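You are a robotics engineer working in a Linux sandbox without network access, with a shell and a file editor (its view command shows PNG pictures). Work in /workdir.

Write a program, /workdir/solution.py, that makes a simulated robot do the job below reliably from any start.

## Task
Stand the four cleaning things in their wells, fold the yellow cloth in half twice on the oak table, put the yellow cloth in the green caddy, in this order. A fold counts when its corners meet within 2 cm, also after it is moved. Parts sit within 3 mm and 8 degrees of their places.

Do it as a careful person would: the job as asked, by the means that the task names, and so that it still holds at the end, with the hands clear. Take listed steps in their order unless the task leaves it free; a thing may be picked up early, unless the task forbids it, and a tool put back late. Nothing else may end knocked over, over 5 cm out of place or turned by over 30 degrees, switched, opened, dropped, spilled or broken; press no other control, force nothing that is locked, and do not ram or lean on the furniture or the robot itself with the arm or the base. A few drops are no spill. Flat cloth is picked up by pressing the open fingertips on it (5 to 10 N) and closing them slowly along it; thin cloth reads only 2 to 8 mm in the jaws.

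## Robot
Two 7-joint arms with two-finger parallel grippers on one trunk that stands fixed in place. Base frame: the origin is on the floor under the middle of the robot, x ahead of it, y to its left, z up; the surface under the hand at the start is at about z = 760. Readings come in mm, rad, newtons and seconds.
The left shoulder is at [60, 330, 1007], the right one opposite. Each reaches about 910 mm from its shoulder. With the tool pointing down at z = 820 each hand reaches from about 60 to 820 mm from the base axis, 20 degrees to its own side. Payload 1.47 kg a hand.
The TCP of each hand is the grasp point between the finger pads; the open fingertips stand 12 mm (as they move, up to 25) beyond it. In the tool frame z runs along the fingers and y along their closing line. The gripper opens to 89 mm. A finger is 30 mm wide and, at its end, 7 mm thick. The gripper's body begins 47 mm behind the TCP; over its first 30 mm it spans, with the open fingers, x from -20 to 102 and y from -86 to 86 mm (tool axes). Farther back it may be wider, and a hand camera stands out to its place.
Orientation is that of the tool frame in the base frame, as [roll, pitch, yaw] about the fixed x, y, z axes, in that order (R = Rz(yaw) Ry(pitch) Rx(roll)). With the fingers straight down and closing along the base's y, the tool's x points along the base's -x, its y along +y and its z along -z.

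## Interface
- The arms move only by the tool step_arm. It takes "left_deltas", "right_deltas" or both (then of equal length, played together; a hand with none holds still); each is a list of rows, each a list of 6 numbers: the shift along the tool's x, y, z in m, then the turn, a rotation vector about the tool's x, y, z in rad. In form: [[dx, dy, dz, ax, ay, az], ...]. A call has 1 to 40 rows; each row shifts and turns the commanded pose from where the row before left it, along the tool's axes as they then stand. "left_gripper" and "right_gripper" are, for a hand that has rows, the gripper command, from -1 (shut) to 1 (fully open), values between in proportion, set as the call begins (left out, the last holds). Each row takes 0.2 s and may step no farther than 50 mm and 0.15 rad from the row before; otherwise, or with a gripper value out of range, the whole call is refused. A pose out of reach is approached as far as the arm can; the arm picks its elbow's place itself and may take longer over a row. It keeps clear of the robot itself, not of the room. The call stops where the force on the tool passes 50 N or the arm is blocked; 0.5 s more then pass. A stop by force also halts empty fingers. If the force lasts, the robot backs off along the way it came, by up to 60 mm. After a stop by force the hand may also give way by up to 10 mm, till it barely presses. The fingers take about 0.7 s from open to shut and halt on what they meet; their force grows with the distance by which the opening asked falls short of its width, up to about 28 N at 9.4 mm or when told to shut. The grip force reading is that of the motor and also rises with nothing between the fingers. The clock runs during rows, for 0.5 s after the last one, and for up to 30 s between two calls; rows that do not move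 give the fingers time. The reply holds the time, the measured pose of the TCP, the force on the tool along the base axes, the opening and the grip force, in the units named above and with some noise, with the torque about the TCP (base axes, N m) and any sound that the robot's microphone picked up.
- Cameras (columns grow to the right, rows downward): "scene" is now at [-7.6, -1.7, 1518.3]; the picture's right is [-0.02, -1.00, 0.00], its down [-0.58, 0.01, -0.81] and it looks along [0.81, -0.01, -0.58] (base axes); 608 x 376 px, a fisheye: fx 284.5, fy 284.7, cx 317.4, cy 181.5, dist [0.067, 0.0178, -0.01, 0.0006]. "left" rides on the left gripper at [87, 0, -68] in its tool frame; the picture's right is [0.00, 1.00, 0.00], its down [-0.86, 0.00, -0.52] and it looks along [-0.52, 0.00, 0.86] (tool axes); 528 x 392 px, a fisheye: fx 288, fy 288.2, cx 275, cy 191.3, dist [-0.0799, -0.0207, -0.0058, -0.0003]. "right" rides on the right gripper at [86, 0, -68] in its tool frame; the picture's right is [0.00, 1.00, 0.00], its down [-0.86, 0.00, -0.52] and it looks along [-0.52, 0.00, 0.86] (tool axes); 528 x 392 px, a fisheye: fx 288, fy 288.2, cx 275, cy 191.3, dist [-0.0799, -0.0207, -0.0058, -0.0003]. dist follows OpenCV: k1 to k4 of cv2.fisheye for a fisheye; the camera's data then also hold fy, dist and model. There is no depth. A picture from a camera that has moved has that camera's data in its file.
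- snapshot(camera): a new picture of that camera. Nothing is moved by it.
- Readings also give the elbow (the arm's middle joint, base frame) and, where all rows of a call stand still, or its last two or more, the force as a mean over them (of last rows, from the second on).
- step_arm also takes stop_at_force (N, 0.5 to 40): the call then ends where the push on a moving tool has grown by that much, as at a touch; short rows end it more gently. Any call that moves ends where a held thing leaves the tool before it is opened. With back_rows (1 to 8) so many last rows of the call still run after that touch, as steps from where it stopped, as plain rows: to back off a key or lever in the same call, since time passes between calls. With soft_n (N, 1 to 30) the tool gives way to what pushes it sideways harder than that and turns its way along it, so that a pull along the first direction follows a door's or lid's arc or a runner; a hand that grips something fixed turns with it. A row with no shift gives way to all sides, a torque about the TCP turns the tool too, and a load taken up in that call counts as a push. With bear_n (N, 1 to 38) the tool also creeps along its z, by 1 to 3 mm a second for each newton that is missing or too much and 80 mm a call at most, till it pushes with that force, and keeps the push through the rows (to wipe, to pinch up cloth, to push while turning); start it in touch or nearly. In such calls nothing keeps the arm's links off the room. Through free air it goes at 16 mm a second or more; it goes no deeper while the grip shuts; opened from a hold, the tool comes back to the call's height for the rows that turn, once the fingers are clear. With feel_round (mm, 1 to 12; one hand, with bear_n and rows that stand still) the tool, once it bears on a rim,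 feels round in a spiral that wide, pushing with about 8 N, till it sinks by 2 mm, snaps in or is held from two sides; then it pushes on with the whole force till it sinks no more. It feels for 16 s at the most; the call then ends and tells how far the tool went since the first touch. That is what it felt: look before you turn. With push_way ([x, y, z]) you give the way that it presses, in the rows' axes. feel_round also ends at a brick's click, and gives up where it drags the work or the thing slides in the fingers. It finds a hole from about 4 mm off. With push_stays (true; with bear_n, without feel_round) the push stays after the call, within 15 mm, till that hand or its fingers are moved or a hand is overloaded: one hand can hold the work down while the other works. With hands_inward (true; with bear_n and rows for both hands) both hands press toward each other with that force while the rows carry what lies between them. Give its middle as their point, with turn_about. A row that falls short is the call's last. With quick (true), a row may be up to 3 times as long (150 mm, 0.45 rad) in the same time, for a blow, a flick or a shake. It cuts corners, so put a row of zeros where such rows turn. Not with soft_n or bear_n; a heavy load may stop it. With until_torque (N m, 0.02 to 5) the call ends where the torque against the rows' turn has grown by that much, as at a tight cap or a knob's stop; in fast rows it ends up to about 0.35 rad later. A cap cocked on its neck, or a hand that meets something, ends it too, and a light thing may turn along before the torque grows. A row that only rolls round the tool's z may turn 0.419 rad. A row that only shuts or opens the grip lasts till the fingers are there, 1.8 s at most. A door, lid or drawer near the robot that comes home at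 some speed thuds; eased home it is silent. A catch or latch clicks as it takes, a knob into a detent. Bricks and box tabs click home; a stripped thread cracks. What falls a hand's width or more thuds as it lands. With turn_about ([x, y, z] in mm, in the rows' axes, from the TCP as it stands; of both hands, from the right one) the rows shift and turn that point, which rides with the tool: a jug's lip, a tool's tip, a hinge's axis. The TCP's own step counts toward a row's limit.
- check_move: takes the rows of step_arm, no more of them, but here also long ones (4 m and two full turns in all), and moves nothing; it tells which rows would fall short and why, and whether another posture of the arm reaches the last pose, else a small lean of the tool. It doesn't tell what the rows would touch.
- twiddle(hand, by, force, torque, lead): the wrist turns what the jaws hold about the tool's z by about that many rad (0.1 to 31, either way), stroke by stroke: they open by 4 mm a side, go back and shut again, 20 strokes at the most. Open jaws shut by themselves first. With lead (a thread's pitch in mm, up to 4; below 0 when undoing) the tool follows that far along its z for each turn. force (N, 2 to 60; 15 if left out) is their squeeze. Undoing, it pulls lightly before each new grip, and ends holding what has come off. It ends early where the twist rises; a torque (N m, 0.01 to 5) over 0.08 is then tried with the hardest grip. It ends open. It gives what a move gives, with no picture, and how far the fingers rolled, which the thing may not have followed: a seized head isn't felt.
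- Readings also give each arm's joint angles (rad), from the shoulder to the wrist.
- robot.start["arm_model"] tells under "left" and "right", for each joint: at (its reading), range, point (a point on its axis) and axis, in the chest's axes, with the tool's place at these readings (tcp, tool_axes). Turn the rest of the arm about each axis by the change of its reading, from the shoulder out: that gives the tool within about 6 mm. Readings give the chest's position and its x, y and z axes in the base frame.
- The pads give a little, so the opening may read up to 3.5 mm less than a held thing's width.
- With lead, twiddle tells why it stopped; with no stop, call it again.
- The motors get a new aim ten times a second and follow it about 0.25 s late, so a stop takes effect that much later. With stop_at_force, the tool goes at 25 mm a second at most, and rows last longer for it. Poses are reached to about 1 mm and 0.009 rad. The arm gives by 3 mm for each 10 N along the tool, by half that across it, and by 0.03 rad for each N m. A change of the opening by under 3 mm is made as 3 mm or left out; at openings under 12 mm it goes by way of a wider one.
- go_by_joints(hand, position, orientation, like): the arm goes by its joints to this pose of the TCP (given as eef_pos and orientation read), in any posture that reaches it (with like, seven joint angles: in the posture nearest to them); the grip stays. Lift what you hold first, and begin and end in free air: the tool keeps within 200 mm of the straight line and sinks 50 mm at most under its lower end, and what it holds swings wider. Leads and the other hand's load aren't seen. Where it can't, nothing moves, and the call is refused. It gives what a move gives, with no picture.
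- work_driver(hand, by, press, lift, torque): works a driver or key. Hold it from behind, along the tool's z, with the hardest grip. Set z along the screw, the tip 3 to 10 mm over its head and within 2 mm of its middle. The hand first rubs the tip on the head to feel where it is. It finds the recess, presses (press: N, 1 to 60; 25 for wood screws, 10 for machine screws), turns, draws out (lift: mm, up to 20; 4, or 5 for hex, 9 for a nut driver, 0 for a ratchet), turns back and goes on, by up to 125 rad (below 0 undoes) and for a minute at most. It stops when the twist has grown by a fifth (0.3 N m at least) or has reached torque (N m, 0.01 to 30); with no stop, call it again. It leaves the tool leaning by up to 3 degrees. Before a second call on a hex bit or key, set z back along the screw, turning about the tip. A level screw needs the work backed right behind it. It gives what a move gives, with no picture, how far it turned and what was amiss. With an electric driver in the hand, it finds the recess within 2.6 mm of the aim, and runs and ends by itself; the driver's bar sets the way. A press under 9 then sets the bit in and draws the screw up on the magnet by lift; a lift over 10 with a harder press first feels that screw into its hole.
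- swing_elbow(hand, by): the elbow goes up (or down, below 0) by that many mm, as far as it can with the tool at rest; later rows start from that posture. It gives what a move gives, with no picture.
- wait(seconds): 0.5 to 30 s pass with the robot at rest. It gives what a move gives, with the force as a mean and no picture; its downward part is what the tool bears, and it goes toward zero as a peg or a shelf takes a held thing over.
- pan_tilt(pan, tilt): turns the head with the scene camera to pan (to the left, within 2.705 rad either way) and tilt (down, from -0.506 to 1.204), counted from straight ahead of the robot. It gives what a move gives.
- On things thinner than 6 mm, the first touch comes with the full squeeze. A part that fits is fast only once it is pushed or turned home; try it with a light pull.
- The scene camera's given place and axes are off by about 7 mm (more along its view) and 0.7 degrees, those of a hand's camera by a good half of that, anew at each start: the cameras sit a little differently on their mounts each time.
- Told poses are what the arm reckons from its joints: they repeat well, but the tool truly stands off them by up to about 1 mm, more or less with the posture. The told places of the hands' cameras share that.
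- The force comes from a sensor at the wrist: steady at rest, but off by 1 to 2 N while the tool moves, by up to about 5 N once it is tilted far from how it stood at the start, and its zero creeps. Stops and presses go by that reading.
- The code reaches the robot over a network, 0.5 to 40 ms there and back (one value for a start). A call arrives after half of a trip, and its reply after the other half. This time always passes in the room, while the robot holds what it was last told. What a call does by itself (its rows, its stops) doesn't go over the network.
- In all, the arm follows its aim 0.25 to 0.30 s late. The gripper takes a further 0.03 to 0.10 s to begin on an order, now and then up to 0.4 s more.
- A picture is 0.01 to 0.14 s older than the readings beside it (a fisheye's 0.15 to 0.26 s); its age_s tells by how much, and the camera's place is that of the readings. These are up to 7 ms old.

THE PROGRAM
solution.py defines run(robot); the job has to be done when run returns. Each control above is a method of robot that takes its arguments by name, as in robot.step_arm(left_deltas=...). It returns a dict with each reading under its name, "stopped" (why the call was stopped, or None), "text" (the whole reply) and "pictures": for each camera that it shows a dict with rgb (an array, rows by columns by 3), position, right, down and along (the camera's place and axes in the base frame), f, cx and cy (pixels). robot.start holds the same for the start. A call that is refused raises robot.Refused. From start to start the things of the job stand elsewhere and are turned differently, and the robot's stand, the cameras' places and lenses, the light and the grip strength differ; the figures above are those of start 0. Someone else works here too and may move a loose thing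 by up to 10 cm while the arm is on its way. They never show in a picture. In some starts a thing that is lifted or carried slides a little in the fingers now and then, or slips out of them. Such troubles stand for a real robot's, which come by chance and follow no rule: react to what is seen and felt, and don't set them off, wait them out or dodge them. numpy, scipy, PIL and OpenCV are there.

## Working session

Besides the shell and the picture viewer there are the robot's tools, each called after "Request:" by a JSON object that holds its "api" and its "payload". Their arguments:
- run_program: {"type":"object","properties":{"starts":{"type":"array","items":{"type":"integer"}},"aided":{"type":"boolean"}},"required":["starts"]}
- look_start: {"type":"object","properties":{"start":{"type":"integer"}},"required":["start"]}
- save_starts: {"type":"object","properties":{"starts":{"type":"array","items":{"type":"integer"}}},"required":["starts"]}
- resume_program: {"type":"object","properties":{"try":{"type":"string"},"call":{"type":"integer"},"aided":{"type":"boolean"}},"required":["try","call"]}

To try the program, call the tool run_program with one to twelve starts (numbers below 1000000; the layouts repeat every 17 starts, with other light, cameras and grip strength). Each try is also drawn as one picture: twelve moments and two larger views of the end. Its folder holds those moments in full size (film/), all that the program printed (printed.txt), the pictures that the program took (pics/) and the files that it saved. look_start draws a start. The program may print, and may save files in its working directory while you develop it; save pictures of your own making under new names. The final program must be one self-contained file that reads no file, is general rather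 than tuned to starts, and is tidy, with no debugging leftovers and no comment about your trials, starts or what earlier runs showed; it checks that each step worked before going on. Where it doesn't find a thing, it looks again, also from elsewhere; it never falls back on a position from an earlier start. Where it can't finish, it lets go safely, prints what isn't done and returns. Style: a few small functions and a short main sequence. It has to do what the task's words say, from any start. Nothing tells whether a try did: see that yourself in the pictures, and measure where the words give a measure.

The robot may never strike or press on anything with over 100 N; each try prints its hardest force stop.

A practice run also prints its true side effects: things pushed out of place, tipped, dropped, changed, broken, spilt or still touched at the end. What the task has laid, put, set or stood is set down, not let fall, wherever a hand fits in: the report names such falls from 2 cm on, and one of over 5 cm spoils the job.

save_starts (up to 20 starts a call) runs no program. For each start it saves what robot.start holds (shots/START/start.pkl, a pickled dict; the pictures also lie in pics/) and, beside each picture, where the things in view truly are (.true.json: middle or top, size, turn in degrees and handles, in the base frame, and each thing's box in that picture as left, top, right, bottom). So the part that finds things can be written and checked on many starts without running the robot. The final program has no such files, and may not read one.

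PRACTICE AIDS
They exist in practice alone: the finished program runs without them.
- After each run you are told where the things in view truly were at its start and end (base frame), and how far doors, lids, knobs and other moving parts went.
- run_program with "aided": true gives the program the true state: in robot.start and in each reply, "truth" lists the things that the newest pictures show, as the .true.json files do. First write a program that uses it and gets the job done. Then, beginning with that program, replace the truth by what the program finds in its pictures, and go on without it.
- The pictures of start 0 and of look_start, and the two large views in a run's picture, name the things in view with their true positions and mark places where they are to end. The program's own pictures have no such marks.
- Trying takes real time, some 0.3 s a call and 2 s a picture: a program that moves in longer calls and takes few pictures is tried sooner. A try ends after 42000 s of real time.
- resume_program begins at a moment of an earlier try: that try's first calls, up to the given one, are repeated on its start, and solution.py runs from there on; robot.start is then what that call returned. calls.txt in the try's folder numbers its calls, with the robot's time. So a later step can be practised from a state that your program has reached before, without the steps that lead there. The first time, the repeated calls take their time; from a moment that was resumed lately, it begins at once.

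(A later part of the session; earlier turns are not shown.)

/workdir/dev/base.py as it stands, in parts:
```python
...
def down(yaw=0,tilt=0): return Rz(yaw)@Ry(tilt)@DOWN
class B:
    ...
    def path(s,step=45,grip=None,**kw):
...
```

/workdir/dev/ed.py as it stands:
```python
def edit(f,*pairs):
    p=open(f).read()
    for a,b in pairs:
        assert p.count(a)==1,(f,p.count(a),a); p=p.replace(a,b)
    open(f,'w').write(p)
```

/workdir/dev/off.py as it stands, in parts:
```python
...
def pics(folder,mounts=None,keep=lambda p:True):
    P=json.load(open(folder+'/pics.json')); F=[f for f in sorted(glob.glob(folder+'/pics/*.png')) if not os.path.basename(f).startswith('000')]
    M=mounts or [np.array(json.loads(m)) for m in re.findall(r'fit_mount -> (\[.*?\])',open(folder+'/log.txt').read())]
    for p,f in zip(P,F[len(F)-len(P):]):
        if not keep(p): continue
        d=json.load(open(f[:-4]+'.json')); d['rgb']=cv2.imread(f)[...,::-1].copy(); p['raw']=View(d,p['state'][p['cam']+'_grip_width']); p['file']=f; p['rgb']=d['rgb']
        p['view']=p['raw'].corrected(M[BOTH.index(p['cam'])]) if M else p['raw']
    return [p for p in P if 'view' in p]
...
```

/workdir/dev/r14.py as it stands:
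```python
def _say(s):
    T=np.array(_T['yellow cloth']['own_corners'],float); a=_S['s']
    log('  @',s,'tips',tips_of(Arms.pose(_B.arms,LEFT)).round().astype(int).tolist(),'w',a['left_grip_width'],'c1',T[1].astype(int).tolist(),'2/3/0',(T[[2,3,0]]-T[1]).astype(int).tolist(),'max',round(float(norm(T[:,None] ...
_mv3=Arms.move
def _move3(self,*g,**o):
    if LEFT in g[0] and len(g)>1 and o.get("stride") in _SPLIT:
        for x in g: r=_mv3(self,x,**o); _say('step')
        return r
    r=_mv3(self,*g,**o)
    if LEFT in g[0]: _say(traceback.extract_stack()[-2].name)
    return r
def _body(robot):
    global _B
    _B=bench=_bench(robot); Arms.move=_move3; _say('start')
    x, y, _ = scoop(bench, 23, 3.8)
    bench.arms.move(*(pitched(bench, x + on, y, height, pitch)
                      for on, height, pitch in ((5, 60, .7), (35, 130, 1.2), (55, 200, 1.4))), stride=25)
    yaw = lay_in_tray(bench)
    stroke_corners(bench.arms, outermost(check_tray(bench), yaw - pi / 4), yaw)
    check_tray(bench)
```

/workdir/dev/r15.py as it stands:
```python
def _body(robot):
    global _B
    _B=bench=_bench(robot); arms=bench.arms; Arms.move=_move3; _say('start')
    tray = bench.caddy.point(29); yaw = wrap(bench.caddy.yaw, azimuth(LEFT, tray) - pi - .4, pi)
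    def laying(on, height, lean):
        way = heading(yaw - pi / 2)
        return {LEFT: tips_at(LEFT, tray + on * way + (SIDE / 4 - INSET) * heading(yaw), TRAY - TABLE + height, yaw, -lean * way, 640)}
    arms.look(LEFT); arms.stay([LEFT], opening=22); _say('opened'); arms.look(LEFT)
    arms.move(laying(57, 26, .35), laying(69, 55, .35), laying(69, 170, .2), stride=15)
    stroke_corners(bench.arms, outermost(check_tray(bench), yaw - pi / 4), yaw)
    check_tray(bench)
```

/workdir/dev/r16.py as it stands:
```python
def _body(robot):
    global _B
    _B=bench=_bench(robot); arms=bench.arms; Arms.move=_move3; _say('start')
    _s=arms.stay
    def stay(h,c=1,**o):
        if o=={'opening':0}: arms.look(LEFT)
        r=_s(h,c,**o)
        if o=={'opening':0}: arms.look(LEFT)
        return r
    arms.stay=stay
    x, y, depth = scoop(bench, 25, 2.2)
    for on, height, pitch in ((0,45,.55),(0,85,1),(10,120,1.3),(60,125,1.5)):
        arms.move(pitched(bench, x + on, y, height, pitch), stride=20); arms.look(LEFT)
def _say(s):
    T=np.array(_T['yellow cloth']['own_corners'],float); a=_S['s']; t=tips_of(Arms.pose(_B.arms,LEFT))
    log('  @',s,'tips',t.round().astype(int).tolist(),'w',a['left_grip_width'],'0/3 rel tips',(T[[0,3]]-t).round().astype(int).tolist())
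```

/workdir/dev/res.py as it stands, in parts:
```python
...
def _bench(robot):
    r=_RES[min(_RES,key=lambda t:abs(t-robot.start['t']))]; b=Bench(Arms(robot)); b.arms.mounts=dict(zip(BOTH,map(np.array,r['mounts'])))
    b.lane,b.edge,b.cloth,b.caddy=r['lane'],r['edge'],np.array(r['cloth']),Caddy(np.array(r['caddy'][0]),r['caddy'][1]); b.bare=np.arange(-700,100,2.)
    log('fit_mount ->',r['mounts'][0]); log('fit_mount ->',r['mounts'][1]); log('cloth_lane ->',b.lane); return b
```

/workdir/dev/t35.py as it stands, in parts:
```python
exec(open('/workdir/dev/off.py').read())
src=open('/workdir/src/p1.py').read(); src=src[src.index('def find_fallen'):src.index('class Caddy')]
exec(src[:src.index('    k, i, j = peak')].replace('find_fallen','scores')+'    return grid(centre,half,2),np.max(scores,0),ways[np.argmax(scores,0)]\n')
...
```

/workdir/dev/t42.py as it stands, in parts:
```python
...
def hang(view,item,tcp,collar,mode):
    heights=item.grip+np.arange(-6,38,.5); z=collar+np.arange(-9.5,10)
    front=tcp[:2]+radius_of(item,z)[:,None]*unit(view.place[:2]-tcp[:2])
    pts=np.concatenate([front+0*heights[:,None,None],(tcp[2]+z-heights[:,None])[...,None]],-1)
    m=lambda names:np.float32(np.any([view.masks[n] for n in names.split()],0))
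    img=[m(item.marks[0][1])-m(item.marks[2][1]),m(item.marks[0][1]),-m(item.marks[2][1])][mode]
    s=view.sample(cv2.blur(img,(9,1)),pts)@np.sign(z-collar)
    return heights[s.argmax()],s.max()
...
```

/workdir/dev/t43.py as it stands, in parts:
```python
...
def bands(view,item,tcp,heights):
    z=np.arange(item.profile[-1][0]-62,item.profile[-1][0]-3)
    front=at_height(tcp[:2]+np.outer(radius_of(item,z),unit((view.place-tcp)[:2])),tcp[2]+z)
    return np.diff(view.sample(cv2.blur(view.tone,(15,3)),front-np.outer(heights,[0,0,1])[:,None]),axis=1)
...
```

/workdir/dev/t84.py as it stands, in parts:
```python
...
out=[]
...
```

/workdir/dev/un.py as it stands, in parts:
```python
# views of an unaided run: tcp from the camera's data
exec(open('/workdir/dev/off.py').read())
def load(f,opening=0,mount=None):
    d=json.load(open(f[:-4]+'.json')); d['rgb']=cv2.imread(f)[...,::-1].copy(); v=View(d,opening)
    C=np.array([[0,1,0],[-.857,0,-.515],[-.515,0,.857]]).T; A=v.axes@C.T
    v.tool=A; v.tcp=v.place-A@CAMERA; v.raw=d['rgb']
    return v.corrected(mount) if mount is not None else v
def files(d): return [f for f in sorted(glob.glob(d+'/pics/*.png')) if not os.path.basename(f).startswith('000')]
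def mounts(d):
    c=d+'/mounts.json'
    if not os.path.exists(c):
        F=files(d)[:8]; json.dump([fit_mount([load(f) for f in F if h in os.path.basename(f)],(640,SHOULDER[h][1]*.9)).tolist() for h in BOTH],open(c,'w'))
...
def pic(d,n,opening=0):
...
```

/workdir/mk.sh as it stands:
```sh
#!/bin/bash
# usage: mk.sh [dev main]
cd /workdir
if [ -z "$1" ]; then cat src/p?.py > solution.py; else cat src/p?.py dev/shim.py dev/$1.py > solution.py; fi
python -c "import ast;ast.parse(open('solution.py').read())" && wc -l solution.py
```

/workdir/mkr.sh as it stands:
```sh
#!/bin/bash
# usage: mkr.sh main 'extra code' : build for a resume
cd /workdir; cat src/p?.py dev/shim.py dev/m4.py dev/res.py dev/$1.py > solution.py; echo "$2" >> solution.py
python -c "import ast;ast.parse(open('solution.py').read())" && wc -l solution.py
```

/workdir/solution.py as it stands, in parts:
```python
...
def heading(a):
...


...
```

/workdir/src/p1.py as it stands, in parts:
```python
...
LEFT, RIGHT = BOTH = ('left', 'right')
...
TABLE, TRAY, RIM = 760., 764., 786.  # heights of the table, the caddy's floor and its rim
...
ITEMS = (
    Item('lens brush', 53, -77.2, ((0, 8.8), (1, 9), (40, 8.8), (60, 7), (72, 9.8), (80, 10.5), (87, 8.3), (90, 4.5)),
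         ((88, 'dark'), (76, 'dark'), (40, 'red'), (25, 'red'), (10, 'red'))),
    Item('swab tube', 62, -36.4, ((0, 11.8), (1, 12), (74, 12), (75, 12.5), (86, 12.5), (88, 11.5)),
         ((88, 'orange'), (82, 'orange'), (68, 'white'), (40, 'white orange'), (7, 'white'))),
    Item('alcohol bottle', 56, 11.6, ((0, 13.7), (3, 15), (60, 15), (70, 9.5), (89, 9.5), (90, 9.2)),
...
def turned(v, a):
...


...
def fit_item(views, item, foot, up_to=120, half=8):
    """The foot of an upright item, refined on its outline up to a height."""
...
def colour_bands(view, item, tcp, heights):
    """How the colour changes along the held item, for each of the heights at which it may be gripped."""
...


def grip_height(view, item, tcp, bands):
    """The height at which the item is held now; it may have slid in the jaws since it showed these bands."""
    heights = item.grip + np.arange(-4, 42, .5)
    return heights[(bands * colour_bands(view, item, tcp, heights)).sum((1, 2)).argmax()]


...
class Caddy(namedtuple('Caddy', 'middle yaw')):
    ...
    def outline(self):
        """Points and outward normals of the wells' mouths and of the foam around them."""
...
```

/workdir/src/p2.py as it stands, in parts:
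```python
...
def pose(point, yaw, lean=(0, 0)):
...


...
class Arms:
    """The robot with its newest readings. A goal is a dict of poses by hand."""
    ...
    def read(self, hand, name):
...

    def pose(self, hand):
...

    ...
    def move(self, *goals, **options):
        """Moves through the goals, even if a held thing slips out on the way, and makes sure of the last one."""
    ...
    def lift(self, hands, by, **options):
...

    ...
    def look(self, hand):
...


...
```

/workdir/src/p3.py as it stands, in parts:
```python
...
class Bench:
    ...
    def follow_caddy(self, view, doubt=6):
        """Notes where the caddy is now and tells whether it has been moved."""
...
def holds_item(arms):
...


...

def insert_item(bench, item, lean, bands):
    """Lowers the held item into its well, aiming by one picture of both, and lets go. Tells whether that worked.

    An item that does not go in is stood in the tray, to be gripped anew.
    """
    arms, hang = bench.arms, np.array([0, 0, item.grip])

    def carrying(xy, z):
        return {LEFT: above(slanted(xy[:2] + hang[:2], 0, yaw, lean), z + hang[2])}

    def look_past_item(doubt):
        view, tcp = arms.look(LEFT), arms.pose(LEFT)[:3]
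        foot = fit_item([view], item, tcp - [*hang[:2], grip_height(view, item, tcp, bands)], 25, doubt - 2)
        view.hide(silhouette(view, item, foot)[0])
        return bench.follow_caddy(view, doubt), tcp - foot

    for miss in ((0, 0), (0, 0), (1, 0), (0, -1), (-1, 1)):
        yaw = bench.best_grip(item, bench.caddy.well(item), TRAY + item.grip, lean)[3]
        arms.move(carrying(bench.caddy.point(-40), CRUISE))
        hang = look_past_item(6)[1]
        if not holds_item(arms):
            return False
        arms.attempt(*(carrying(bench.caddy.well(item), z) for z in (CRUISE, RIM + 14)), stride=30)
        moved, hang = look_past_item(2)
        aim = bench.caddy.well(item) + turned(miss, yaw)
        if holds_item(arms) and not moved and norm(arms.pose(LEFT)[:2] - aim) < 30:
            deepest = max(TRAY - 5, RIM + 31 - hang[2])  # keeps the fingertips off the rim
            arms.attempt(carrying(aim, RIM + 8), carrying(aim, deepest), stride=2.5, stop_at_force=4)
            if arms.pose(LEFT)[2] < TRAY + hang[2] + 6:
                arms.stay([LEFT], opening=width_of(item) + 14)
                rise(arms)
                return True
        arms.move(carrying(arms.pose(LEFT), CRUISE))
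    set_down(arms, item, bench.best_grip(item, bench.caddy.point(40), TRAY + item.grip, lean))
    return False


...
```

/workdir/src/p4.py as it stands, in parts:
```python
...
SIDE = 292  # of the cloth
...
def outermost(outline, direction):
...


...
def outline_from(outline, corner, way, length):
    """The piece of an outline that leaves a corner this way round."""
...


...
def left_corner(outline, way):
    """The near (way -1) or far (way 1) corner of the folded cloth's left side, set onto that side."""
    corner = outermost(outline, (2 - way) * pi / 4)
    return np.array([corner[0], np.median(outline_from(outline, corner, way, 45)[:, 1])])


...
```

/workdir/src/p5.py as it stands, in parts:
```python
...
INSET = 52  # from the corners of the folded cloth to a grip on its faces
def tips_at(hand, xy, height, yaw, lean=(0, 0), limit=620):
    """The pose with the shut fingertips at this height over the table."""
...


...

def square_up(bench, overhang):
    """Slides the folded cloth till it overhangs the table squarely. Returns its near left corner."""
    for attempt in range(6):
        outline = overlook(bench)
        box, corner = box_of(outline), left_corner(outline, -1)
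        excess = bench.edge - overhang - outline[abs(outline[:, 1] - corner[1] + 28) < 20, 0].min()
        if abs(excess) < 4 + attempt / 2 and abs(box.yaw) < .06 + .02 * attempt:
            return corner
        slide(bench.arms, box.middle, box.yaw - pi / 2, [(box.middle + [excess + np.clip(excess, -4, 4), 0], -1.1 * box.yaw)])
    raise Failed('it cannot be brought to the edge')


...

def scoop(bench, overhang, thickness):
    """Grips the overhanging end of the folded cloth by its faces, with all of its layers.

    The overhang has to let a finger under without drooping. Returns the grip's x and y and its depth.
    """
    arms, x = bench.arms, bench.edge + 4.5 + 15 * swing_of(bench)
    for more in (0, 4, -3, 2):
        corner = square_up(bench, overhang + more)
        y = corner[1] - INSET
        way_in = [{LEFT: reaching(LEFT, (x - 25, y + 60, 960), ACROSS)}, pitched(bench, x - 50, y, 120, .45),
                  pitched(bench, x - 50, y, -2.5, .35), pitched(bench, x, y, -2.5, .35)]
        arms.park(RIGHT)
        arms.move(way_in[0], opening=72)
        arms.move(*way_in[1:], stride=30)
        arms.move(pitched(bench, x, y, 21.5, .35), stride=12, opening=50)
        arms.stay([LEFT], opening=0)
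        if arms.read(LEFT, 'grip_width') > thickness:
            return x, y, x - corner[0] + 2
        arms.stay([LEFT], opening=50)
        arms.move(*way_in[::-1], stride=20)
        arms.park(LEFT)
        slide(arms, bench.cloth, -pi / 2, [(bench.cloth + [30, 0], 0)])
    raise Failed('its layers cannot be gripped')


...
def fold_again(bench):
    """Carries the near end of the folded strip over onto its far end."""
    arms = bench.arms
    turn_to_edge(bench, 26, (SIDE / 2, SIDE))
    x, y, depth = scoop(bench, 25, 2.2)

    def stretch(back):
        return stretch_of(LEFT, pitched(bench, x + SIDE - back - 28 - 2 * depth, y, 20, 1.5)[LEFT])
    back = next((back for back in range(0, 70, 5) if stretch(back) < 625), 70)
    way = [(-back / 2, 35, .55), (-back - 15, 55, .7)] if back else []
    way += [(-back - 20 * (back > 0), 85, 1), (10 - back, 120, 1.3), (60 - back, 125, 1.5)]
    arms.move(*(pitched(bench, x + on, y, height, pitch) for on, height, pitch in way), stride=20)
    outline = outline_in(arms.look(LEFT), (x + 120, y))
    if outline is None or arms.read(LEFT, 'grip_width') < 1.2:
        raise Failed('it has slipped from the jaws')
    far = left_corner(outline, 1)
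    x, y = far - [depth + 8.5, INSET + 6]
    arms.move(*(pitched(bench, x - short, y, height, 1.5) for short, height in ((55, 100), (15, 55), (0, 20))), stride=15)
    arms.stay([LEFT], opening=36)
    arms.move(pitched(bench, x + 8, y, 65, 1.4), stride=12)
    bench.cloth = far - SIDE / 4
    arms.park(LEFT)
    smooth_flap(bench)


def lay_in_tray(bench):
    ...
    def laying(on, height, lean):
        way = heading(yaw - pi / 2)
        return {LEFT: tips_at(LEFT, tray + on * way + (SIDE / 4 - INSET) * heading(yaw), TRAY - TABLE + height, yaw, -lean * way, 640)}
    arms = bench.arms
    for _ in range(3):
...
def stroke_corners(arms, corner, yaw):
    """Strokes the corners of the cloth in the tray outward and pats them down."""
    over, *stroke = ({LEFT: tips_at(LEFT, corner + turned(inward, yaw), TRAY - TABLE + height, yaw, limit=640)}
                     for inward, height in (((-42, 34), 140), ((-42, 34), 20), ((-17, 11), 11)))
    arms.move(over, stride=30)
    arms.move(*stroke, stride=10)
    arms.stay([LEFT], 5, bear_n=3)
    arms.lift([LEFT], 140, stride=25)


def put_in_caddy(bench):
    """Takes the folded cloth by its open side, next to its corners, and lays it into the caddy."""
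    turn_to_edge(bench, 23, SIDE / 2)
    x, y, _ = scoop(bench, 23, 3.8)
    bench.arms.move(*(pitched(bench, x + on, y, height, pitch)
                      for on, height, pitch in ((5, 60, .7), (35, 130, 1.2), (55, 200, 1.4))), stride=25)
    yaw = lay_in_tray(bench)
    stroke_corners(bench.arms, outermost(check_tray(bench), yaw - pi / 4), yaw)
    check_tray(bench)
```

```bash
cd /workdir && python3 - <<'E'
import sys; sys.path.insert(0,'dev')
from ed import edit
edit('src/p4.py',('''    """The near (way -1) or far (way 1) corner of the folded cloth's left side, set onto that side."""
    corner = outermost(outline, (2 - way) * pi / 4)
    return np.array([corner[0], np.median(outline_from(outline, corner, way, 45)[:, 1])])
''','''    """Where the left side of the folded cloth meets its near (way -1) or far (way 1) end."""
    side = np.median(outline_from(outline, outermost(outline, (2 - way) * pi / 4), way, 45)[:, 1])
    return np.array([outermost(outline[abs(outline[:, 1] - side + 28) < 20], (1 - way) * pi / 2)[0], side])
'''))
edit('src/p5.py',('''def square_up(bench, overhang):
    """Slides the folded cloth till it overhangs the table squarely. Returns its near left corner."""
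''','''def square_up(bench, overhang, length):
    """Slides the folded cloth till it overhangs the table squarely. Returns its near left corner.

    An end that droops looks shorter than it is, so it is reckoned to be at least this length from the other end.
    """
'''),('''        excess = bench.edge - overhang - outline[abs(outline[:, 1] - corner[1] + 28) < 20, 0].min()
''','''        corner[0] = min(corner[0], left_corner(outline, 1)[0] - length)
        excess = bench.edge - overhang - corner[0]
'''),("def scoop(bench, overhang, thickness):","def scoop(bench, overhang, length, thickness):"),
("square_up(bench, overhang + more)","square_up(bench, overhang + more, length)"),
("""        if arms.read(LEFT, 'grip_width') > thickness:
            return x, y, x - corner[0] + 2""","""        if thickness < arms.read(LEFT, 'grip_width') < 7:
            return x, y, x - corner[0]"""),
("scoop(bench, 25, 2.2)","scoop(bench, 25, SIDE + 8, 2.2)"),("scoop(bench, 23, 3.8)","scoop(bench, 23, SIDE / 2 - 10, 3.8)"),
("depth + 8.5","depth + 11"),("back - 28 - 2 * depth","back - 26 - 2 * depth"))
E
sed -i 's/scoop(bench, 25, 2.2)/scoop(bench, 25, SIDE + 8, 2.2)/' dev/r16.py; sed -i 's/scoop(bench, 23, 3.8)/scoop(bench, 23, SIDE \/ 2 - 10, 3.8)/' dev/r14.py
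cat dev/t84.py; cat >> dev/r16.py <<'E'
def _body(robot):
    global _B
    _B=bench=_bench(robot); Arms.move=_move3; _say('start'); globals()['turn_to_edge']=lambda *a:None
    fold_again(bench)
E
cat dev/r14.py dev/r16.py > dev/r16a.py; ./mkr.sh r16a '_SPLIT=()'
```

```text
exec(open('/workdir/dev/off.py').read())
import pickle
out=[]
for d in sorted(glob.glob('runs/0[5-9]*_start*')):
    if not os.path.exists(d+'/pics.json') or not glob.glob(d+'/pics/*png'): continue
    P=json.load(open(d+'/pics.json')); ref=None
    for k,p in enumerate(P):
        if p['cam']!='left' or p['state']['left_grip_width']<12 or p['state']['left_gripper_force']<15: continue
        w=p['where'][-1:]
        if w not in(['pick_item'],['look_past_item']): continue
        item=nearest_item(p); t=p['truth'][item.name]; q=np.array(p['state']['left_eef_pos']); A=Rotation.from_euler('xyz',p['state']['left_orientation']).as_matrix()
        x=unit(A[:2,0]); c=np.array(t['centre']); rel=np.array([(c-q)[:2]@x,q[2]-c[2]+item.profile[-1][0]/2,t['tilt']])
        if w==['pick_item']: ref=(p['call'],rel,item)
        elif ref and ref[2]==item: out.append(dict(d=d,ref=ref[0],call=p['call'],item=item.name,rel=rel,rel0=ref[1]))
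pickle.dump(out,open('/tmp/held84.pkl','wb')); print(len(out)); seen=set()
for o in out:
    e=o['rel']-o['rel0']
    if (abs(e[0])>2.5 or abs(e[1])>3 or o['rel'][2]>3) and (o['d'],o['ref'],round(e[0]/3),round(e[1]/3)) not in seen:
        seen.add((o['d'],o['ref'],round(e[0]/3),round(e[1]/3))); print(o['d'][5:],o['call'],o['item'][:4],'dx,dz,tilt',R(e))
print(len({(o['d'],o['ref']) for o in out}))
1529 solution.py
```

Request:
{"api": "resume_program", "payload": {"try": "094_start201", "call": 362, "aided": true}}

```text
start 201: the program ran to its end; ended at 664 s after 29 calls; force stops 0; side effects: none; picture: runs/102_start201/film.png
truly, at the start (base frame, mm): green caddy middle [554.0, 6.0, 773.0], turned 180.0 degrees; screen spray middle [444.0, 238.0, 818.0], turned 29.0 degrees; alcohol bottle middle [561.0, 195.0, 805.0], turned -46.0 degrees; swab tube middle [701.0, 206.0, 804.0], turned 26.0 degrees; lens brush middle [645.0, 172.0, 805.0], turned -75.0 degrees; yellow cloth middle [550.0, -303.0, 774.0], its own corners [[583.0, -238.0, 767.0], [514.0, -280.0, 761.0], [488.0, -410.0, 761.0], [656.0, -278.0, 761.0]], 28% lying open; oak table top [920.0, -520.0, 760.0], turned -90.0 degrees; green caddy top [525.0, 6.0, 764.0], turned 180.0 degrees
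truly, at the end (base frame, mm): green caddy middle [562.0, 0.0, 773.0], turned -179.0 degrees; screen spray middle [657.0, -65.0, 822.0], turned 11.0 degrees; alcohol bottle middle [655.0, -10.0, 809.0], turned 70.0 degrees; swab tube middle [655.0, 39.0, 808.0], turned -48.0 degrees; lens brush middle [654.0, 80.0, 809.0], turned 57.0 degrees; yellow cloth middle [490.0, -254.0, 766.0], its own corners [[562.0, -194.0, 768.0], [553.0, -190.0, 761.0], [560.0, -182.0, 762.0], [561.0, -190.0, 764.0]], 24% lying open; oak table top [920.0, -520.0, 760.0], turned -90.0 degrees; green caddy top [533.0, -1.0, 764.0], turned -179.0 degrees; mains connector middle [715.0, -27.0, 767.0], turned 0.0 degrees; fan tester switch middle [705.0, -142.0, 788.0], turned to -9.0 degrees (shut -9.0, open 9.0); load switch middle [829.0, -19.0, 818.0], turned to -9.0 degrees (shut -9.0, open 9.0); fan tester middle [740.0, -150.0, 776.0], turned -90.0 degrees; current dial middle [827.0, -77.0, 825.0], turned to -0.0 degrees (shut 0.0, open 240.0)
truly, parts that move: fan tester switch turns from -9 (shut) to 9 (open) degrees: -9 at the start, -9 to -9 on the way, -9 at the end; load switch turns from -9 (shut) to 9 (open) degrees: -9 at the start, -9 to -9 on the way, -9 at the end; current dial turns from 0 (shut) to 240 (open) degrees: -0 at the start, -0 to -0 on the way, -0 at the end
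```

```bash
cd /workdir; d=$(ls runs | tail -1); echo $d; grep "END\|shut\|square\|EXC\|fold_again ->" runs/$d/log.txt | cut -c1-200
```

```text
102_start201
square_up -> [361.2, -185.2] T [[361, -192, 759], [650, -192, 761], [657, -186, 761], [367, -188, 767]] gaps [11, 9, 289, 290] max 296 0.49 c 11 t 634.2
   shut 2.9 28.0
fold_again -> None T [[562, -194, 768], [553, -190, 761], [560, -182, 762], [561, -190, 764]] gaps [6, 11, 12, 8] max 14 0.24 c 29 t 663.5
END t 663.5 wall 139
```

```bash
cd /workdir; ls /tmp/held84.pkl || python3 dev/t84.py > /dev/null; cat > dev/t94.py <<'E'
exec(open('/workdir/dev/un.py').read())
import pickle
O=pickle.load(open('/tmp/held84.pkl','rb')); I={i.name:i for i in ITEMS}; out=[]
for d in sorted({o['d'] for o in O}):
    calls={c for o in O if o['d']==d for c in (o['ref'],o['call'])}
    P={p['call']:p for p in pics(d,keep=lambda p:p['call'] in calls)}
    for o in O:
        if o['d']!=d: continue
        item=I[o['item']]; r,p=P[o['ref']],P[o['call']]; tcp=lambda p:np.array(p['state']['left_eef_pos'])
        b=colour_bands(r['view'],item,tcp(r),[o['rel0'][1]]); H=item.grip+np.arange(-4,42,.5); B=colour_bands(p['view'],item,tcp(p),H)
        out.append(dict(d=d,call=o['call'],item=item.name,true=o['rel'][1]-item.grip,at=o['rel0'][1]-item.grip,dot=(b*B).sum((1,2)),nb=norm(b),nB=norm(B,axis=(1,2))))
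pickle.dump(out,open('/tmp/ncc94.pkl','wb'))
E
time python3 dev/t94.py; cat > dev/t95.py <<'E'
import pickle,numpy as np
O=pickle.load(open('/tmp/ncc94.pkl','rb')); H=np.arange(-4,42,.5)
for name in sorted({o['item'] for o in O}):
    Q=[o for o in O if o['item']==name]; pk=np.array([o['dot'].argmax() for o in Q]); err=H[pk]-[o['true'] for o in Q]
    ncc=np.array([o['dot'][k]/o['nb']/o['nB'][k] for o,k in zip(Q,pk)])
    print(name,len(Q),'ncc pct',np.percentile(ncc,[0,2,10,50]).round(2),'err pct',np.percentile(err,[0,2,50,98,100]).round(1))
    for o,k,e,n in zip(Q,pk,err,ncc):
        if abs(e)>3.5 or n<.55 or H[k]>12: print('   ',o['d'][5:],o['call'],'true %.0f peak %.1f ncc %.2f ratio0 %.2f'%(o['true'],H[k],n,o['dot'][4:13].max()/o['dot'][k]))
E
python3 dev/t95.py | head -90
```

```text
/tmp/held84.pkl
alcohol bottle 158 ncc pct [0.77 0.83 0.87 0.94] err pct [-1.5 -1.1  0.2  1.3  2.5]
    057_start116 119 true 12 peak 13.0 ncc 0.80 ratio0 0.29
    057_start116 122 true 12 peak 13.0 ncc 0.83 ratio0 0.29
lens brush 289 ncc pct [0.39 0.43 0.49 0.77] err pct [-1.7 -1.3  0.2  8.1 10.2]
    057_start111 41 true 1 peak -1.0 ncc 0.42 ratio0 1.00
    057_start114 40 true -2 peak -1.0 ncc 0.50 ratio0 1.00
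    057_start121 40 true -1 peak -1.0 ncc 0.51 ratio0 1.00
    057_start94 41 true 1 peak 0.5 ncc 0.51 ratio0 1.00
    060_start138 40 true 0 peak 8.0 ncc 0.49 ratio0 0.91
    060_start138 48 true 0 peak 9.0 ncc 0.48 ratio0 0.99
    060_start140 40 true 2 peak 3.0 ncc 0.50 ratio0 0.51
    060_start140 48 true 2 peak 3.5 ncc 0.52 ratio0 0.14
    060_start140 56 true 2 peak 3.5 ncc 0.53 ratio0 0.03
    060_start144 40 true 1 peak 0.5 ncc 0.51 ratio0 1.00
    060_start145 41 true -1 peak 7.5 ncc 0.49 ratio0 0.77
    060_start145 49 true -0 peak 7.5 ncc 0.50 ratio0 0.77
    060_start145 57 true -1 peak 7.0 ncc 0.49 ratio0 0.79
    060_start148 40 true 0 peak 9.5 ncc 0.58 ratio0 0.95
    066_start144 37 true 2 peak 1.5 ncc 0.52 ratio0 1.00
    066_start144 40 true 1 peak 1.5 ncc 0.47 ratio0 1.00
    066_start151 41 true -2 peak 8.0 ncc 0.43 ratio0 0.96
    066_start157 41 true -2 peak -2.5 ncc 0.52 ratio0 0.68
    078_start165 40 true 2 peak 1.5 ncc 0.53 ratio0 1.00
    078_start165 48 true 1 peak 1.5 ncc 0.55 ratio0 1.00
    078_start166 40 true 2 peak 2.0 ncc 0.50 ratio0 1.00
    078_start168 40 true -4 peak -4.0 ncc 0.54 ratio0 0.18
    078_start174 40 true 0 peak 9.0 ncc 0.41 ratio0 0.98
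    083_start144 43 true -2 peak 7.0 ncc 0.44 ratio0 0.91
    083_start165 43 true -1 peak 0.0 ncc 0.39 ratio0 1.00
    090_start2 40 true 3 peak 3.0 ncc 0.49 ratio0 0.37
    090_start4 41 true -0 peak -1.5 ncc 0.52 ratio0 1.00
    091_start15 37 true -4 peak 2.5 ncc 0.45 ratio0 0.93
    091_start15 40 true -4 peak 2.5 ncc 0.48 ratio0 0.93
    091_start15 45 true -5 peak 3.0 ncc 0.42 ratio0 0.85
    091_start15 48 true -4 peak 2.5 ncc 0.45 ratio0 0.99
    091_start15 53 true -4 peak 2.5 ncc 0.42 ratio0 0.91
    091_start15 56 true -4 peak 3.0 ncc 0.44 ratio0 0.92
    091_start2 40 true 1 peak 0.0 ncc 0.48 ratio0 1.00
    091_start9 40 true -0 peak -1.0 ncc 0.49 ratio0 1.00
    091_start9 48 true -0 peak -1.0 ncc 0.46 ratio0 1.00
    091_start9 56 true 0 peak -1.0 ncc 0.45 ratio0 1.00
    091_start9 64 true 0 peak -1.0 ncc 0.46 ratio0 1.00
    091_start9 72 true -0 peak -1.0 ncc 0.44 ratio0 1.00
    093_start12 41 true -2 peak -1.5 ncc 0.51 ratio0 1.00
    093_start26 41 true 0 peak 1.5 ncc 0.42 ratio0 1.00
    093_start26 49 true 0 peak 1.0 ncc 0.45 ratio0 1.00
    093_start26 57 true 0 peak 1.0 ncc 0.45 ratio0 1.00
    093_start26 65 true 0 peak 1.0 ncc 0.47 ratio0 1.00
    093_start26 73 true -0 peak 1.0 ncc 0.44 ratio0 1.00
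    093_start4 41 true 2 peak 1.5 ncc 0.50 ratio0 1.00
    093_start5 119 true 0 peak 0.0 ncc 0.55 ratio0 1.00
    093_start8 40 true -0 peak -1.0 ncc 0.53 ratio0 1.00
    093_start9 40 true 1 peak 0.5 ncc 0.45 ratio0 1.00
    093_start9 48 true -0 peak 0.0 ncc 0.47 ratio0 1.00
    093_start9 56 true 0 peak 0.0 ncc 0.46 ratio0 1.00
    093_start9 64 true 0 peak 0.0 ncc 0.43 ratio0 1.00
    093_start9 72 true -0 peak 0.0 ncc 0.45 ratio0 1.00
screen spray 190 ncc pct [0.64 0.66 0.86 0.97] err pct [-8.3 -7.8 -0.2  1.   1.6]
    066_start144 100 true 9 peak 1.0 ncc 0.64 ratio0 1.00
    066_start144 103 true 9 peak 1.0 ncc 0.65 ratio0 1.00
    066_start144 108 true 11 peak 3.0 ncc 0.64 ratio0 0.91
    066_start144 111 true 10 peak 3.0 ncc 0.68 ratio0 0.89
    066_start144 116 true 10 peak 3.0 ncc 0.64 ratio0 0.89
    066_start144 119 true 10 peak 3.0 ncc 0.67 ratio0 0.90
    066_start144 124 true 11 peak 3.0 ncc 0.67 ratio0 0.85
    066_start144 127 true 13 peak 4.5 ncc 0.68 ratio0 0.40
    066_start144 132 true 15 peak 7.5 ncc 0.72 ratio0 -0.13
    066_start144 135 true 15 peak 7.5 ncc 0.75 ratio0 -0.09
    066_start144 140 true 15 peak 7.5 ncc 0.72 ratio0 -0.08
    066_start144 143 true 18 peak 10.0 ncc 0.78 ratio0 -0.01
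    066_start144 148 true 20 peak 12.5 ncc 0.77 ratio0 0.10
    066_start144 151 true 20 peak 12.0 ncc 0.82 ratio0 0.07
    066_start144 156 true 19 peak 12.5 ncc 0.78 ratio0 0.21
    066_start144 159 true 19 peak 12.5 ncc 0.83 ratio0 0.14
    066_start144 164 true 23 peak 15.0 ncc 0.84 ratio0 0.24
    066_start144 167 true 22 peak 14.5 ncc 0.87 ratio0 0.22
swab tube 212 ncc pct [0.65 0.87 0.94 0.97] err pct [-2.6 -2.   0.   0.9  1.2]
real	0m35.636s
user	0m30.590s
sys	0m1.002s
```

```bash
cd /workdir && python3 - <<'E'
import sys; sys.path.insert(0,'dev')
from ed import edit
edit('src/p1.py',('''    """The height at which the item is held now; it may have slid in the jaws since it showed these bands."""
    heights = item.grip + np.arange(-4, 42, .5)
    return heights[(bands * colour_bands(view, item, tcp, heights)).sum((1, 2)).argmax()]
''','''    """The height at which the item is held, by how far these bands have slid; None if it is no longer held straight."""
    slides = np.arange(-4, 42, .5)
    now = colour_bands(view, item, tcp, item.grip + slides)
    match = (bands * now).sum((1, 2))
    best = (match * np.where(slides < 3, 1.35, 1)).argmax()
    return item.grip + slides[best] if slides[best] < 5 or match[best] > .55 * norm(bands) * norm(now[best]) else None
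'''))
edit('src/p3.py' if 'def insert_item' in open('src/p3.py').read() else 'src/p2.py',
("An item that does not go in is stood","An item that hangs askew or does not go in is stood"),
('''        foot = fit_item([view], item, tcp - [*hang[:2], grip_height(view, item, tcp, bands)], 25, doubt - 2)
''','''        height = grip_height(view, item, tcp, bands)
        foot = fit_item([view], item, tcp - [*hang[:2], height or hang[2]], 25, doubt - 2)
'''),("return bench.follow_caddy(view, doubt), tcp - foot","return bench.follow_caddy(view, doubt), height is None, tcp - foot"),
('''        hang = look_past_item(6)[1]
        if not holds_item(arms):
            return False
''','''        _, askew, hang = look_past_item(6)
        if not holds_item(arms):
            return False
        if askew:
            break
'''),("moved, hang = look_past_item(2)","moved, askew, hang = look_past_item(2)"),
("and not moved and norm","and not (moved or askew) and norm"),("max(TRAY - 5, RIM + 31","max(TRAY - 10, RIM + 31"),
("if arms.pose(LEFT)[2] < TRAY + hang[2] + 6:","if abs(arms.pose(LEFT)[2] - hang[2] - TRAY) < 6.5:"))
E
cat > dev/t96.py <<'E'
exec(open('/workdir/dev/un.py').read())
d='runs/094_start199'; F=files(d); item=ITEMS[1]
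for k,f in enumerate(F[8:40]):
    if 'left' in f: v=load(f); print(os.path.basename(f)[:3],v.tcp.round().astype(int).tolist(),end='; ')
E
python3 dev/t96.py; cat >> dev/t95.py <<'E'
print('--- with prior')
for name in sorted({o['item'] for o in O}):
    Q=[o for o in O if o['item']==name and '066_start144' not in o['d']]; pk=np.array([(o['dot']*np.where(H<3,1.35,1)).argmax() for o in Q]); err=H[pk]-[o['true'] for o in Q]
    print(name,np.percentile(err,[0,2,50,98,100]).round(1),'askew',sum(H[k]>=5 and o['dot'][k]<.55*o['nb']*o['nB'][k] for o,k in zip(Q,pk)))
E
echo; python3 dev/t95.py | tail -5
```

```text
034 [673, 215, 918]; 040 [668, 217, 811]; 045 [563, 18, 971]; 048 [477, 59, 852]; 056 [515, -19, 1013]; 059 [538, 207, 919]; 065 [537, 208, 821]; 070 [564, 19, 980]; 073 [515, 67, 899]; 080 [515, -21, 1013]; 084 [548, 353, 917]; 090 [546, 353, 816]; 095 [564, 19, 975]; 098 [566, 73, 856]; 105 [518, -21, 1012]; 109 [753, 322, 918]; 115 [753, 322, 837]; 119 [565, 19, 996]; 123 [627, 88, 876]; 129 [570, 20, 998]; 132 [625, 84, 880]; 139 [518, -20, 1013]; 166 [595, -225, 897]; 214 [572, -184, 791]; 
--- with prior
alcohol bottle [-1.5 -1.1  0.2  1.3  2.5] askew 0
lens brush [-1.7 -1.3  0.2  3.3  7.2] askew 0
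screen spray [-3.1 -2.2 -0.2  1.2  1.6] askew 0
swab tube [-2.6 -2.   0.   0.9  1.2] askew 0
```

```bash
cd /workdir && cat > dev/t96.py <<'E'
exec(open('/workdir/dev/un.py').read())
d='runs/094_start199'; item=ITEMS[1]; r=pic(d,65,24); b=colour_bands(r,item,r.tcp,[r.tcp[2]-760])
for n in (70,73): v=pic(d,n,24); print(n,grip_height(v,item,v.tcp,b))
E
python3 dev/t96.py
python3 - <<'E'
s=open('dev/r15.py').read()
s=s.replace("    stroke_corners(bench.arms","    if _ST: globals()['stroke_corners']=_stroke\n    stroke_corners(bench.arms")
s+='''
def _stroke(arms, corner, yaw):
    over, *stroke = ({LEFT: tips_at(LEFT, corner + turned(inward, yaw), TRAY - TABLE + height, yaw, limit=640)}
                     for inward, height in ((_ST[0][0], 140), *_ST))
    arms.move(over, stride=30)
    arms.move(*stroke, stride=10)
    arms.stay([LEFT], 5, bear_n=3)
    arms.lift([LEFT], 140, stride=25)
'''
s=s.replace("arms.look(LEFT); arms.stay([LEFT], opening=22); _say('opened'); arms.look(LEFT)","arms.stay([LEFT], opening=22); _say('opened')")
open('dev/r15.py','w').write(s)
E
cat dev/r14.py dev/r15.py > dev/r15a.py; ./mkr.sh r15a '_SPLIT=(); _ST=(((-19,50),17),((-19,11),11))'
```

```text
70 None
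73 None
1535 solution.py
```

Request:
{"api": "resume_program", "payload": {"try": "094_start204", "call": 244, "aided": true}}

```text
start 204: the program ran to its end; ended at 409 s after 12 calls; force stops 0; side effects: none; picture: runs/103_start204/film.png
truly, at the start (base frame, mm): green caddy middle [556.0, 246.0, 773.0], turned -87.0 degrees; screen spray middle [718.0, 230.0, 818.0], turned 180.0 degrees; alcohol bottle middle [601.0, 478.0, 805.0], turned -126.0 degrees; swab tube middle [761.0, 455.0, 804.0], turned 131.0 degrees; lens brush middle [615.0, 419.0, 805.0], turned -114.0 degrees; yellow cloth middle [586.0, -190.0, 775.0], its own corners [[614.0, -122.0, 767.0], [551.0, -170.0, 761.0], [543.0, -313.0, 761.0], [700.0, -167.0, 762.0]], 27% lying open; green caddy top [557.0, 217.0, 764.0], turned -87.0 degrees; fan tester switch middle [755.0, 58.0, 788.0], turned to -9.0 degrees (shut -9.0, open 9.0); fan tester middle [791.0, 50.0, 776.0], turned -90.0 degrees
truly, at the end (base frame, mm): green caddy middle [557.0, 246.0, 773.0], turned -88.0 degrees; screen spray middle [619.0, 343.0, 822.0], turned -168.0 degrees; alcohol bottle middle [563.0, 340.0, 809.0], turned -142.0 degrees; swab tube middle [516.0, 339.0, 808.0], turned 123.0 degrees; lens brush middle [475.0, 336.0, 809.0], turned -36.0 degrees; yellow cloth middle [553.0, 217.0, 773.0], its own corners [[481.0, 155.0, 765.0], [496.0, 144.0, 774.0], [487.0, 141.0, 770.0], [490.0, 147.0, 769.0]], 24% lying open; green caddy top [558.0, 217.0, 764.0], turned -88.0 degrees; cover screw middle [615.0, -638.0, 799.0], turned -94.0 degrees; cover screw middle [655.0, -641.0, 799.0], turned -94.0 degrees; brick cover middle [630.0, -715.0, 797.0], turned -94.0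 degrees; cross screwdriver middle [505.0, -730.0, 775.0], turned -88.0 degrees; grey power brick middle [630.0, -715.0, 777.0], turned -94.0 degrees; cover screw middle [605.0, -790.0, 799.0], turned -94.0 degrees; cover screw middle [644.0, -792.0, 799.0], turned -94.0 degrees; parts dish middle [765.0, -490.0, 770.0], turned -90.0 degrees; mains connector middle [765.0, 173.0, 767.0], turned 0.0 degrees
truly, parts that move: fan tester switch turns from -9 (shut) to 9 (open) degrees: -9 at the start, -9 to -9 on the way, -9 at the end; load switch turns from -9 (shut) to 9 (open) degrees: -9 at the start, -9 to -9 on the way, -9 at the end; current dial turns from 0 (shut) to 240 (open) degrees: -0 at the start, -0 to -0 on the way, -0 at the end; blower rotor turns from 0 (shut) to 360 (open) degrees: 0 at the start, 0 to 0 on the way, 0 at the end
```

Request:
{"api": "resume_program", "payload": {"try": "094_start202", "call": 272, "aided": true}}

```text
start 202: the program ran to its end; ended at 455 s after 12 calls; force stops 0; side effects: none; picture: runs/104_start202/film.png
truly, at the start (base frame, mm): green caddy middle [571.0, 46.0, 773.0], turned -87.0 degrees; screen spray middle [623.0, 341.0, 818.0], turned 77.0 degrees; alcohol bottle middle [567.0, 255.0, 805.0], turned 153.0 degrees; swab tube middle [761.0, 267.0, 804.0], turned -140.0 degrees; lens brush middle [802.0, 322.0, 805.0], turned -115.0 degrees; yellow cloth middle [579.0, -235.0, 776.0], its own corners [[555.0, -160.0, 761.0], [535.0, -248.0, 761.0], [624.0, -363.0, 761.0], [650.0, -136.0, 761.0]], 29% lying open; green caddy top [573.0, 17.0, 764.0], turned -87.0 degrees
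truly, at the end (base frame, mm): green caddy middle [573.0, 46.0, 773.0], turned -88.0 degrees; screen spray middle [636.0, 142.0, 822.0], turned 75.0 degrees; alcohol bottle middle [581.0, 140.0, 809.0], turned -132.0 degrees; swab tube middle [533.0, 137.0, 808.0], turned -131.0 degrees; lens brush middle [492.0, 137.0, 809.0], turned 168.0 degrees; yellow cloth middle [561.0, 14.0, 771.0], its own corners [[495.0, -50.0, 765.0], [497.0, -53.0, 771.0], [492.0, -56.0, 768.0], [494.0, -51.0, 767.0]], 25% lying open; oak table top [970.0, -420.0, 760.0], turned -90.0 degrees; green caddy top [574.0, 17.0, 764.0], turned -88.0 degrees; cover screw middle [615.0, -738.0, 799.0], turned -94.0 degrees; cover screw middle [655.0, -741.0, 799.0], turned -94.0 degrees; mains connector middle [765.0, 73.0, 767.0], turned 0.0 degrees; fan tester switch middle [755.0, -42.0, 788.0], turned to -9.0 degrees (shut -9.0, open 9.0); parts dish middle [765.0, -590.0, 770.0], turned -90.0 degrees; brick cover middle [630.0, -815.0, 797.0], turned -94.0 degrees; cross screwdriver middle [505.0, -830.0, 775.0], turned -88.0 degrees; fan tester middle [790.0, -50.0, 776.0], turned -90.0 degrees
truly, parts that move: load switch turns from -9 (shut) to 9 (open) degrees: -9 at the start, -9 to -9 on the way, -9 at the end; fan tester switch turns from -9 (shut) to 9 (open) degrees: -9 at the start, -9 to -9 on the way, -9 at the end; current dial turns from 0 (shut) to 240 (open) degrees: -0 at the start, -0 to -0 on the way, -0 at the end; blower rotor turns from 0 (shut) to 360 (open) degrees: 0 at the start, 0 to 0 on the way, 0 at the end
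```

```bash
cd /workdir; for d in $(ls runs | tail -2); do echo $d; grep "@\|END\|EXC" runs/$d/log.txt | grep -v look_down | cut -c1-200; done
```

```text
103_start204
  @ start tips [516, 191, 779] w 4.5 c1 [515, 148, 791] 2/3/0 [[-10, -9, -1], [-10, -2, -9], [-21, 3, -11]] max 24
  @ opened tips [516, 190, 780] w 22.5 c1 [511, 144, 782] 2/3/0 [[-14, -5, 4], [-12, 2, 0], [-22, 6, -8]] max 24
  @ _body tips [489, 192, 931] w 22.5 c1 [507, 145, 777] 2/3/0 [[-13, -6, 1], [-11, 1, 0], [-19, 5, -9]] max 22
  @ _stroke tips [540, 156, 904] w 0.0 c1 [507, 145, 777] 2/3/0 [[-13, -6, 1], [-11, 1, 0], [-19, 5, -9]] max 22
  @ _stroke tips [500, 156, 776] w 0.0 c1 [496, 144, 774] 2/3/0 [[-8, -4, 1], [-5, 3, -2], [-10, 6, -9]] max 15
  @ lift tips [500, 156, 911] w 0.0 c1 [496, 144, 774] 2/3/0 [[-9, -3, -4], [-6, 3, -5], [-15, 11, -9]] max 21
END t 409.3 wall 1163
104_start202
  @ start tips [534, -9, 778] w 4.9 c1 [528, -46, 800] 2/3/0 [[-6, -8, 4], [-9, -7, -7], [-19, -2, -9]] max 21
  @ opened tips [532, -8, 776] w 21.7 c1 [520, -52, 789] 2/3/0 [[-6, -7, 4], [-10, -1, -4], [-24, 10, -6]] max 27
  @ _body tips [506, -8, 935] w 21.7 c1 [512, -53, 779] 2/3/0 [[-8, -5, -1], [-8, 0, -4], [-14, 4, -10]] max 18
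  @ _stroke tips [553, -39, 905] w 0.0 c1 [512, -53, 779] 2/3/0 [[-8, -5, -1], [-8, 0, -4], [-14, 4, -10]] max 18
  @ _stroke tips [514, -41, 775] w 0.0 c1 [496, -53, 770] 2/3/0 [[-4, -2, -2], [-3, 2, -3], [-1, 3, -5]] max 7
  @ lift tips [514, -41, 907] w 0.0 c1 [497, -53, 771] 2/3/0 [[-5, -3, -3], [-3, 2, -4], [-2, 3, -6]] max 7
END t 455.0 wall 1288
```

```bash
cd /workdir && python3 - <<'E'
import sys; sys.path.insert(0,'dev')
from ed import edit
edit('src/p5.py',('''    """Strokes the corners of the cloth in the tray outward and pats them down."""''','''    """Strokes the slack of the cloth in the tray out toward its open side and pats its corners down."""'''),
("(((-42, 34), 140), ((-42, 34), 20), ((-17, 11), 11))","(((-19, 50), 140), ((-19, 50), 17), ((-19, 11), 11))"),
('''        return {LEFT: tips_at(LEFT, tray + on * way + (SIDE / 4 - INSET) * heading(yaw), TRAY - TABLE + height, yaw, -lean * way, 640)}
''','''        place = tray + on * way + (SIDE / 4 - INSET) * heading(yaw)
        return {LEFT: tips_at(LEFT, place, TRAY - TABLE + height, yaw, -lean * way, 640)}
'''))
E
./mk.sh; awk 'length>130{print FILENAME": "FNR": "length}' solution.py; cp solution.py old/solution_105.py; cp -r src old/src_105; diff old/solution_094.py solution.py | grep -c '^>'
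```

```text
1377 solution.py
solution.py: 285: 131
solution.py: 1148: 132
41
```

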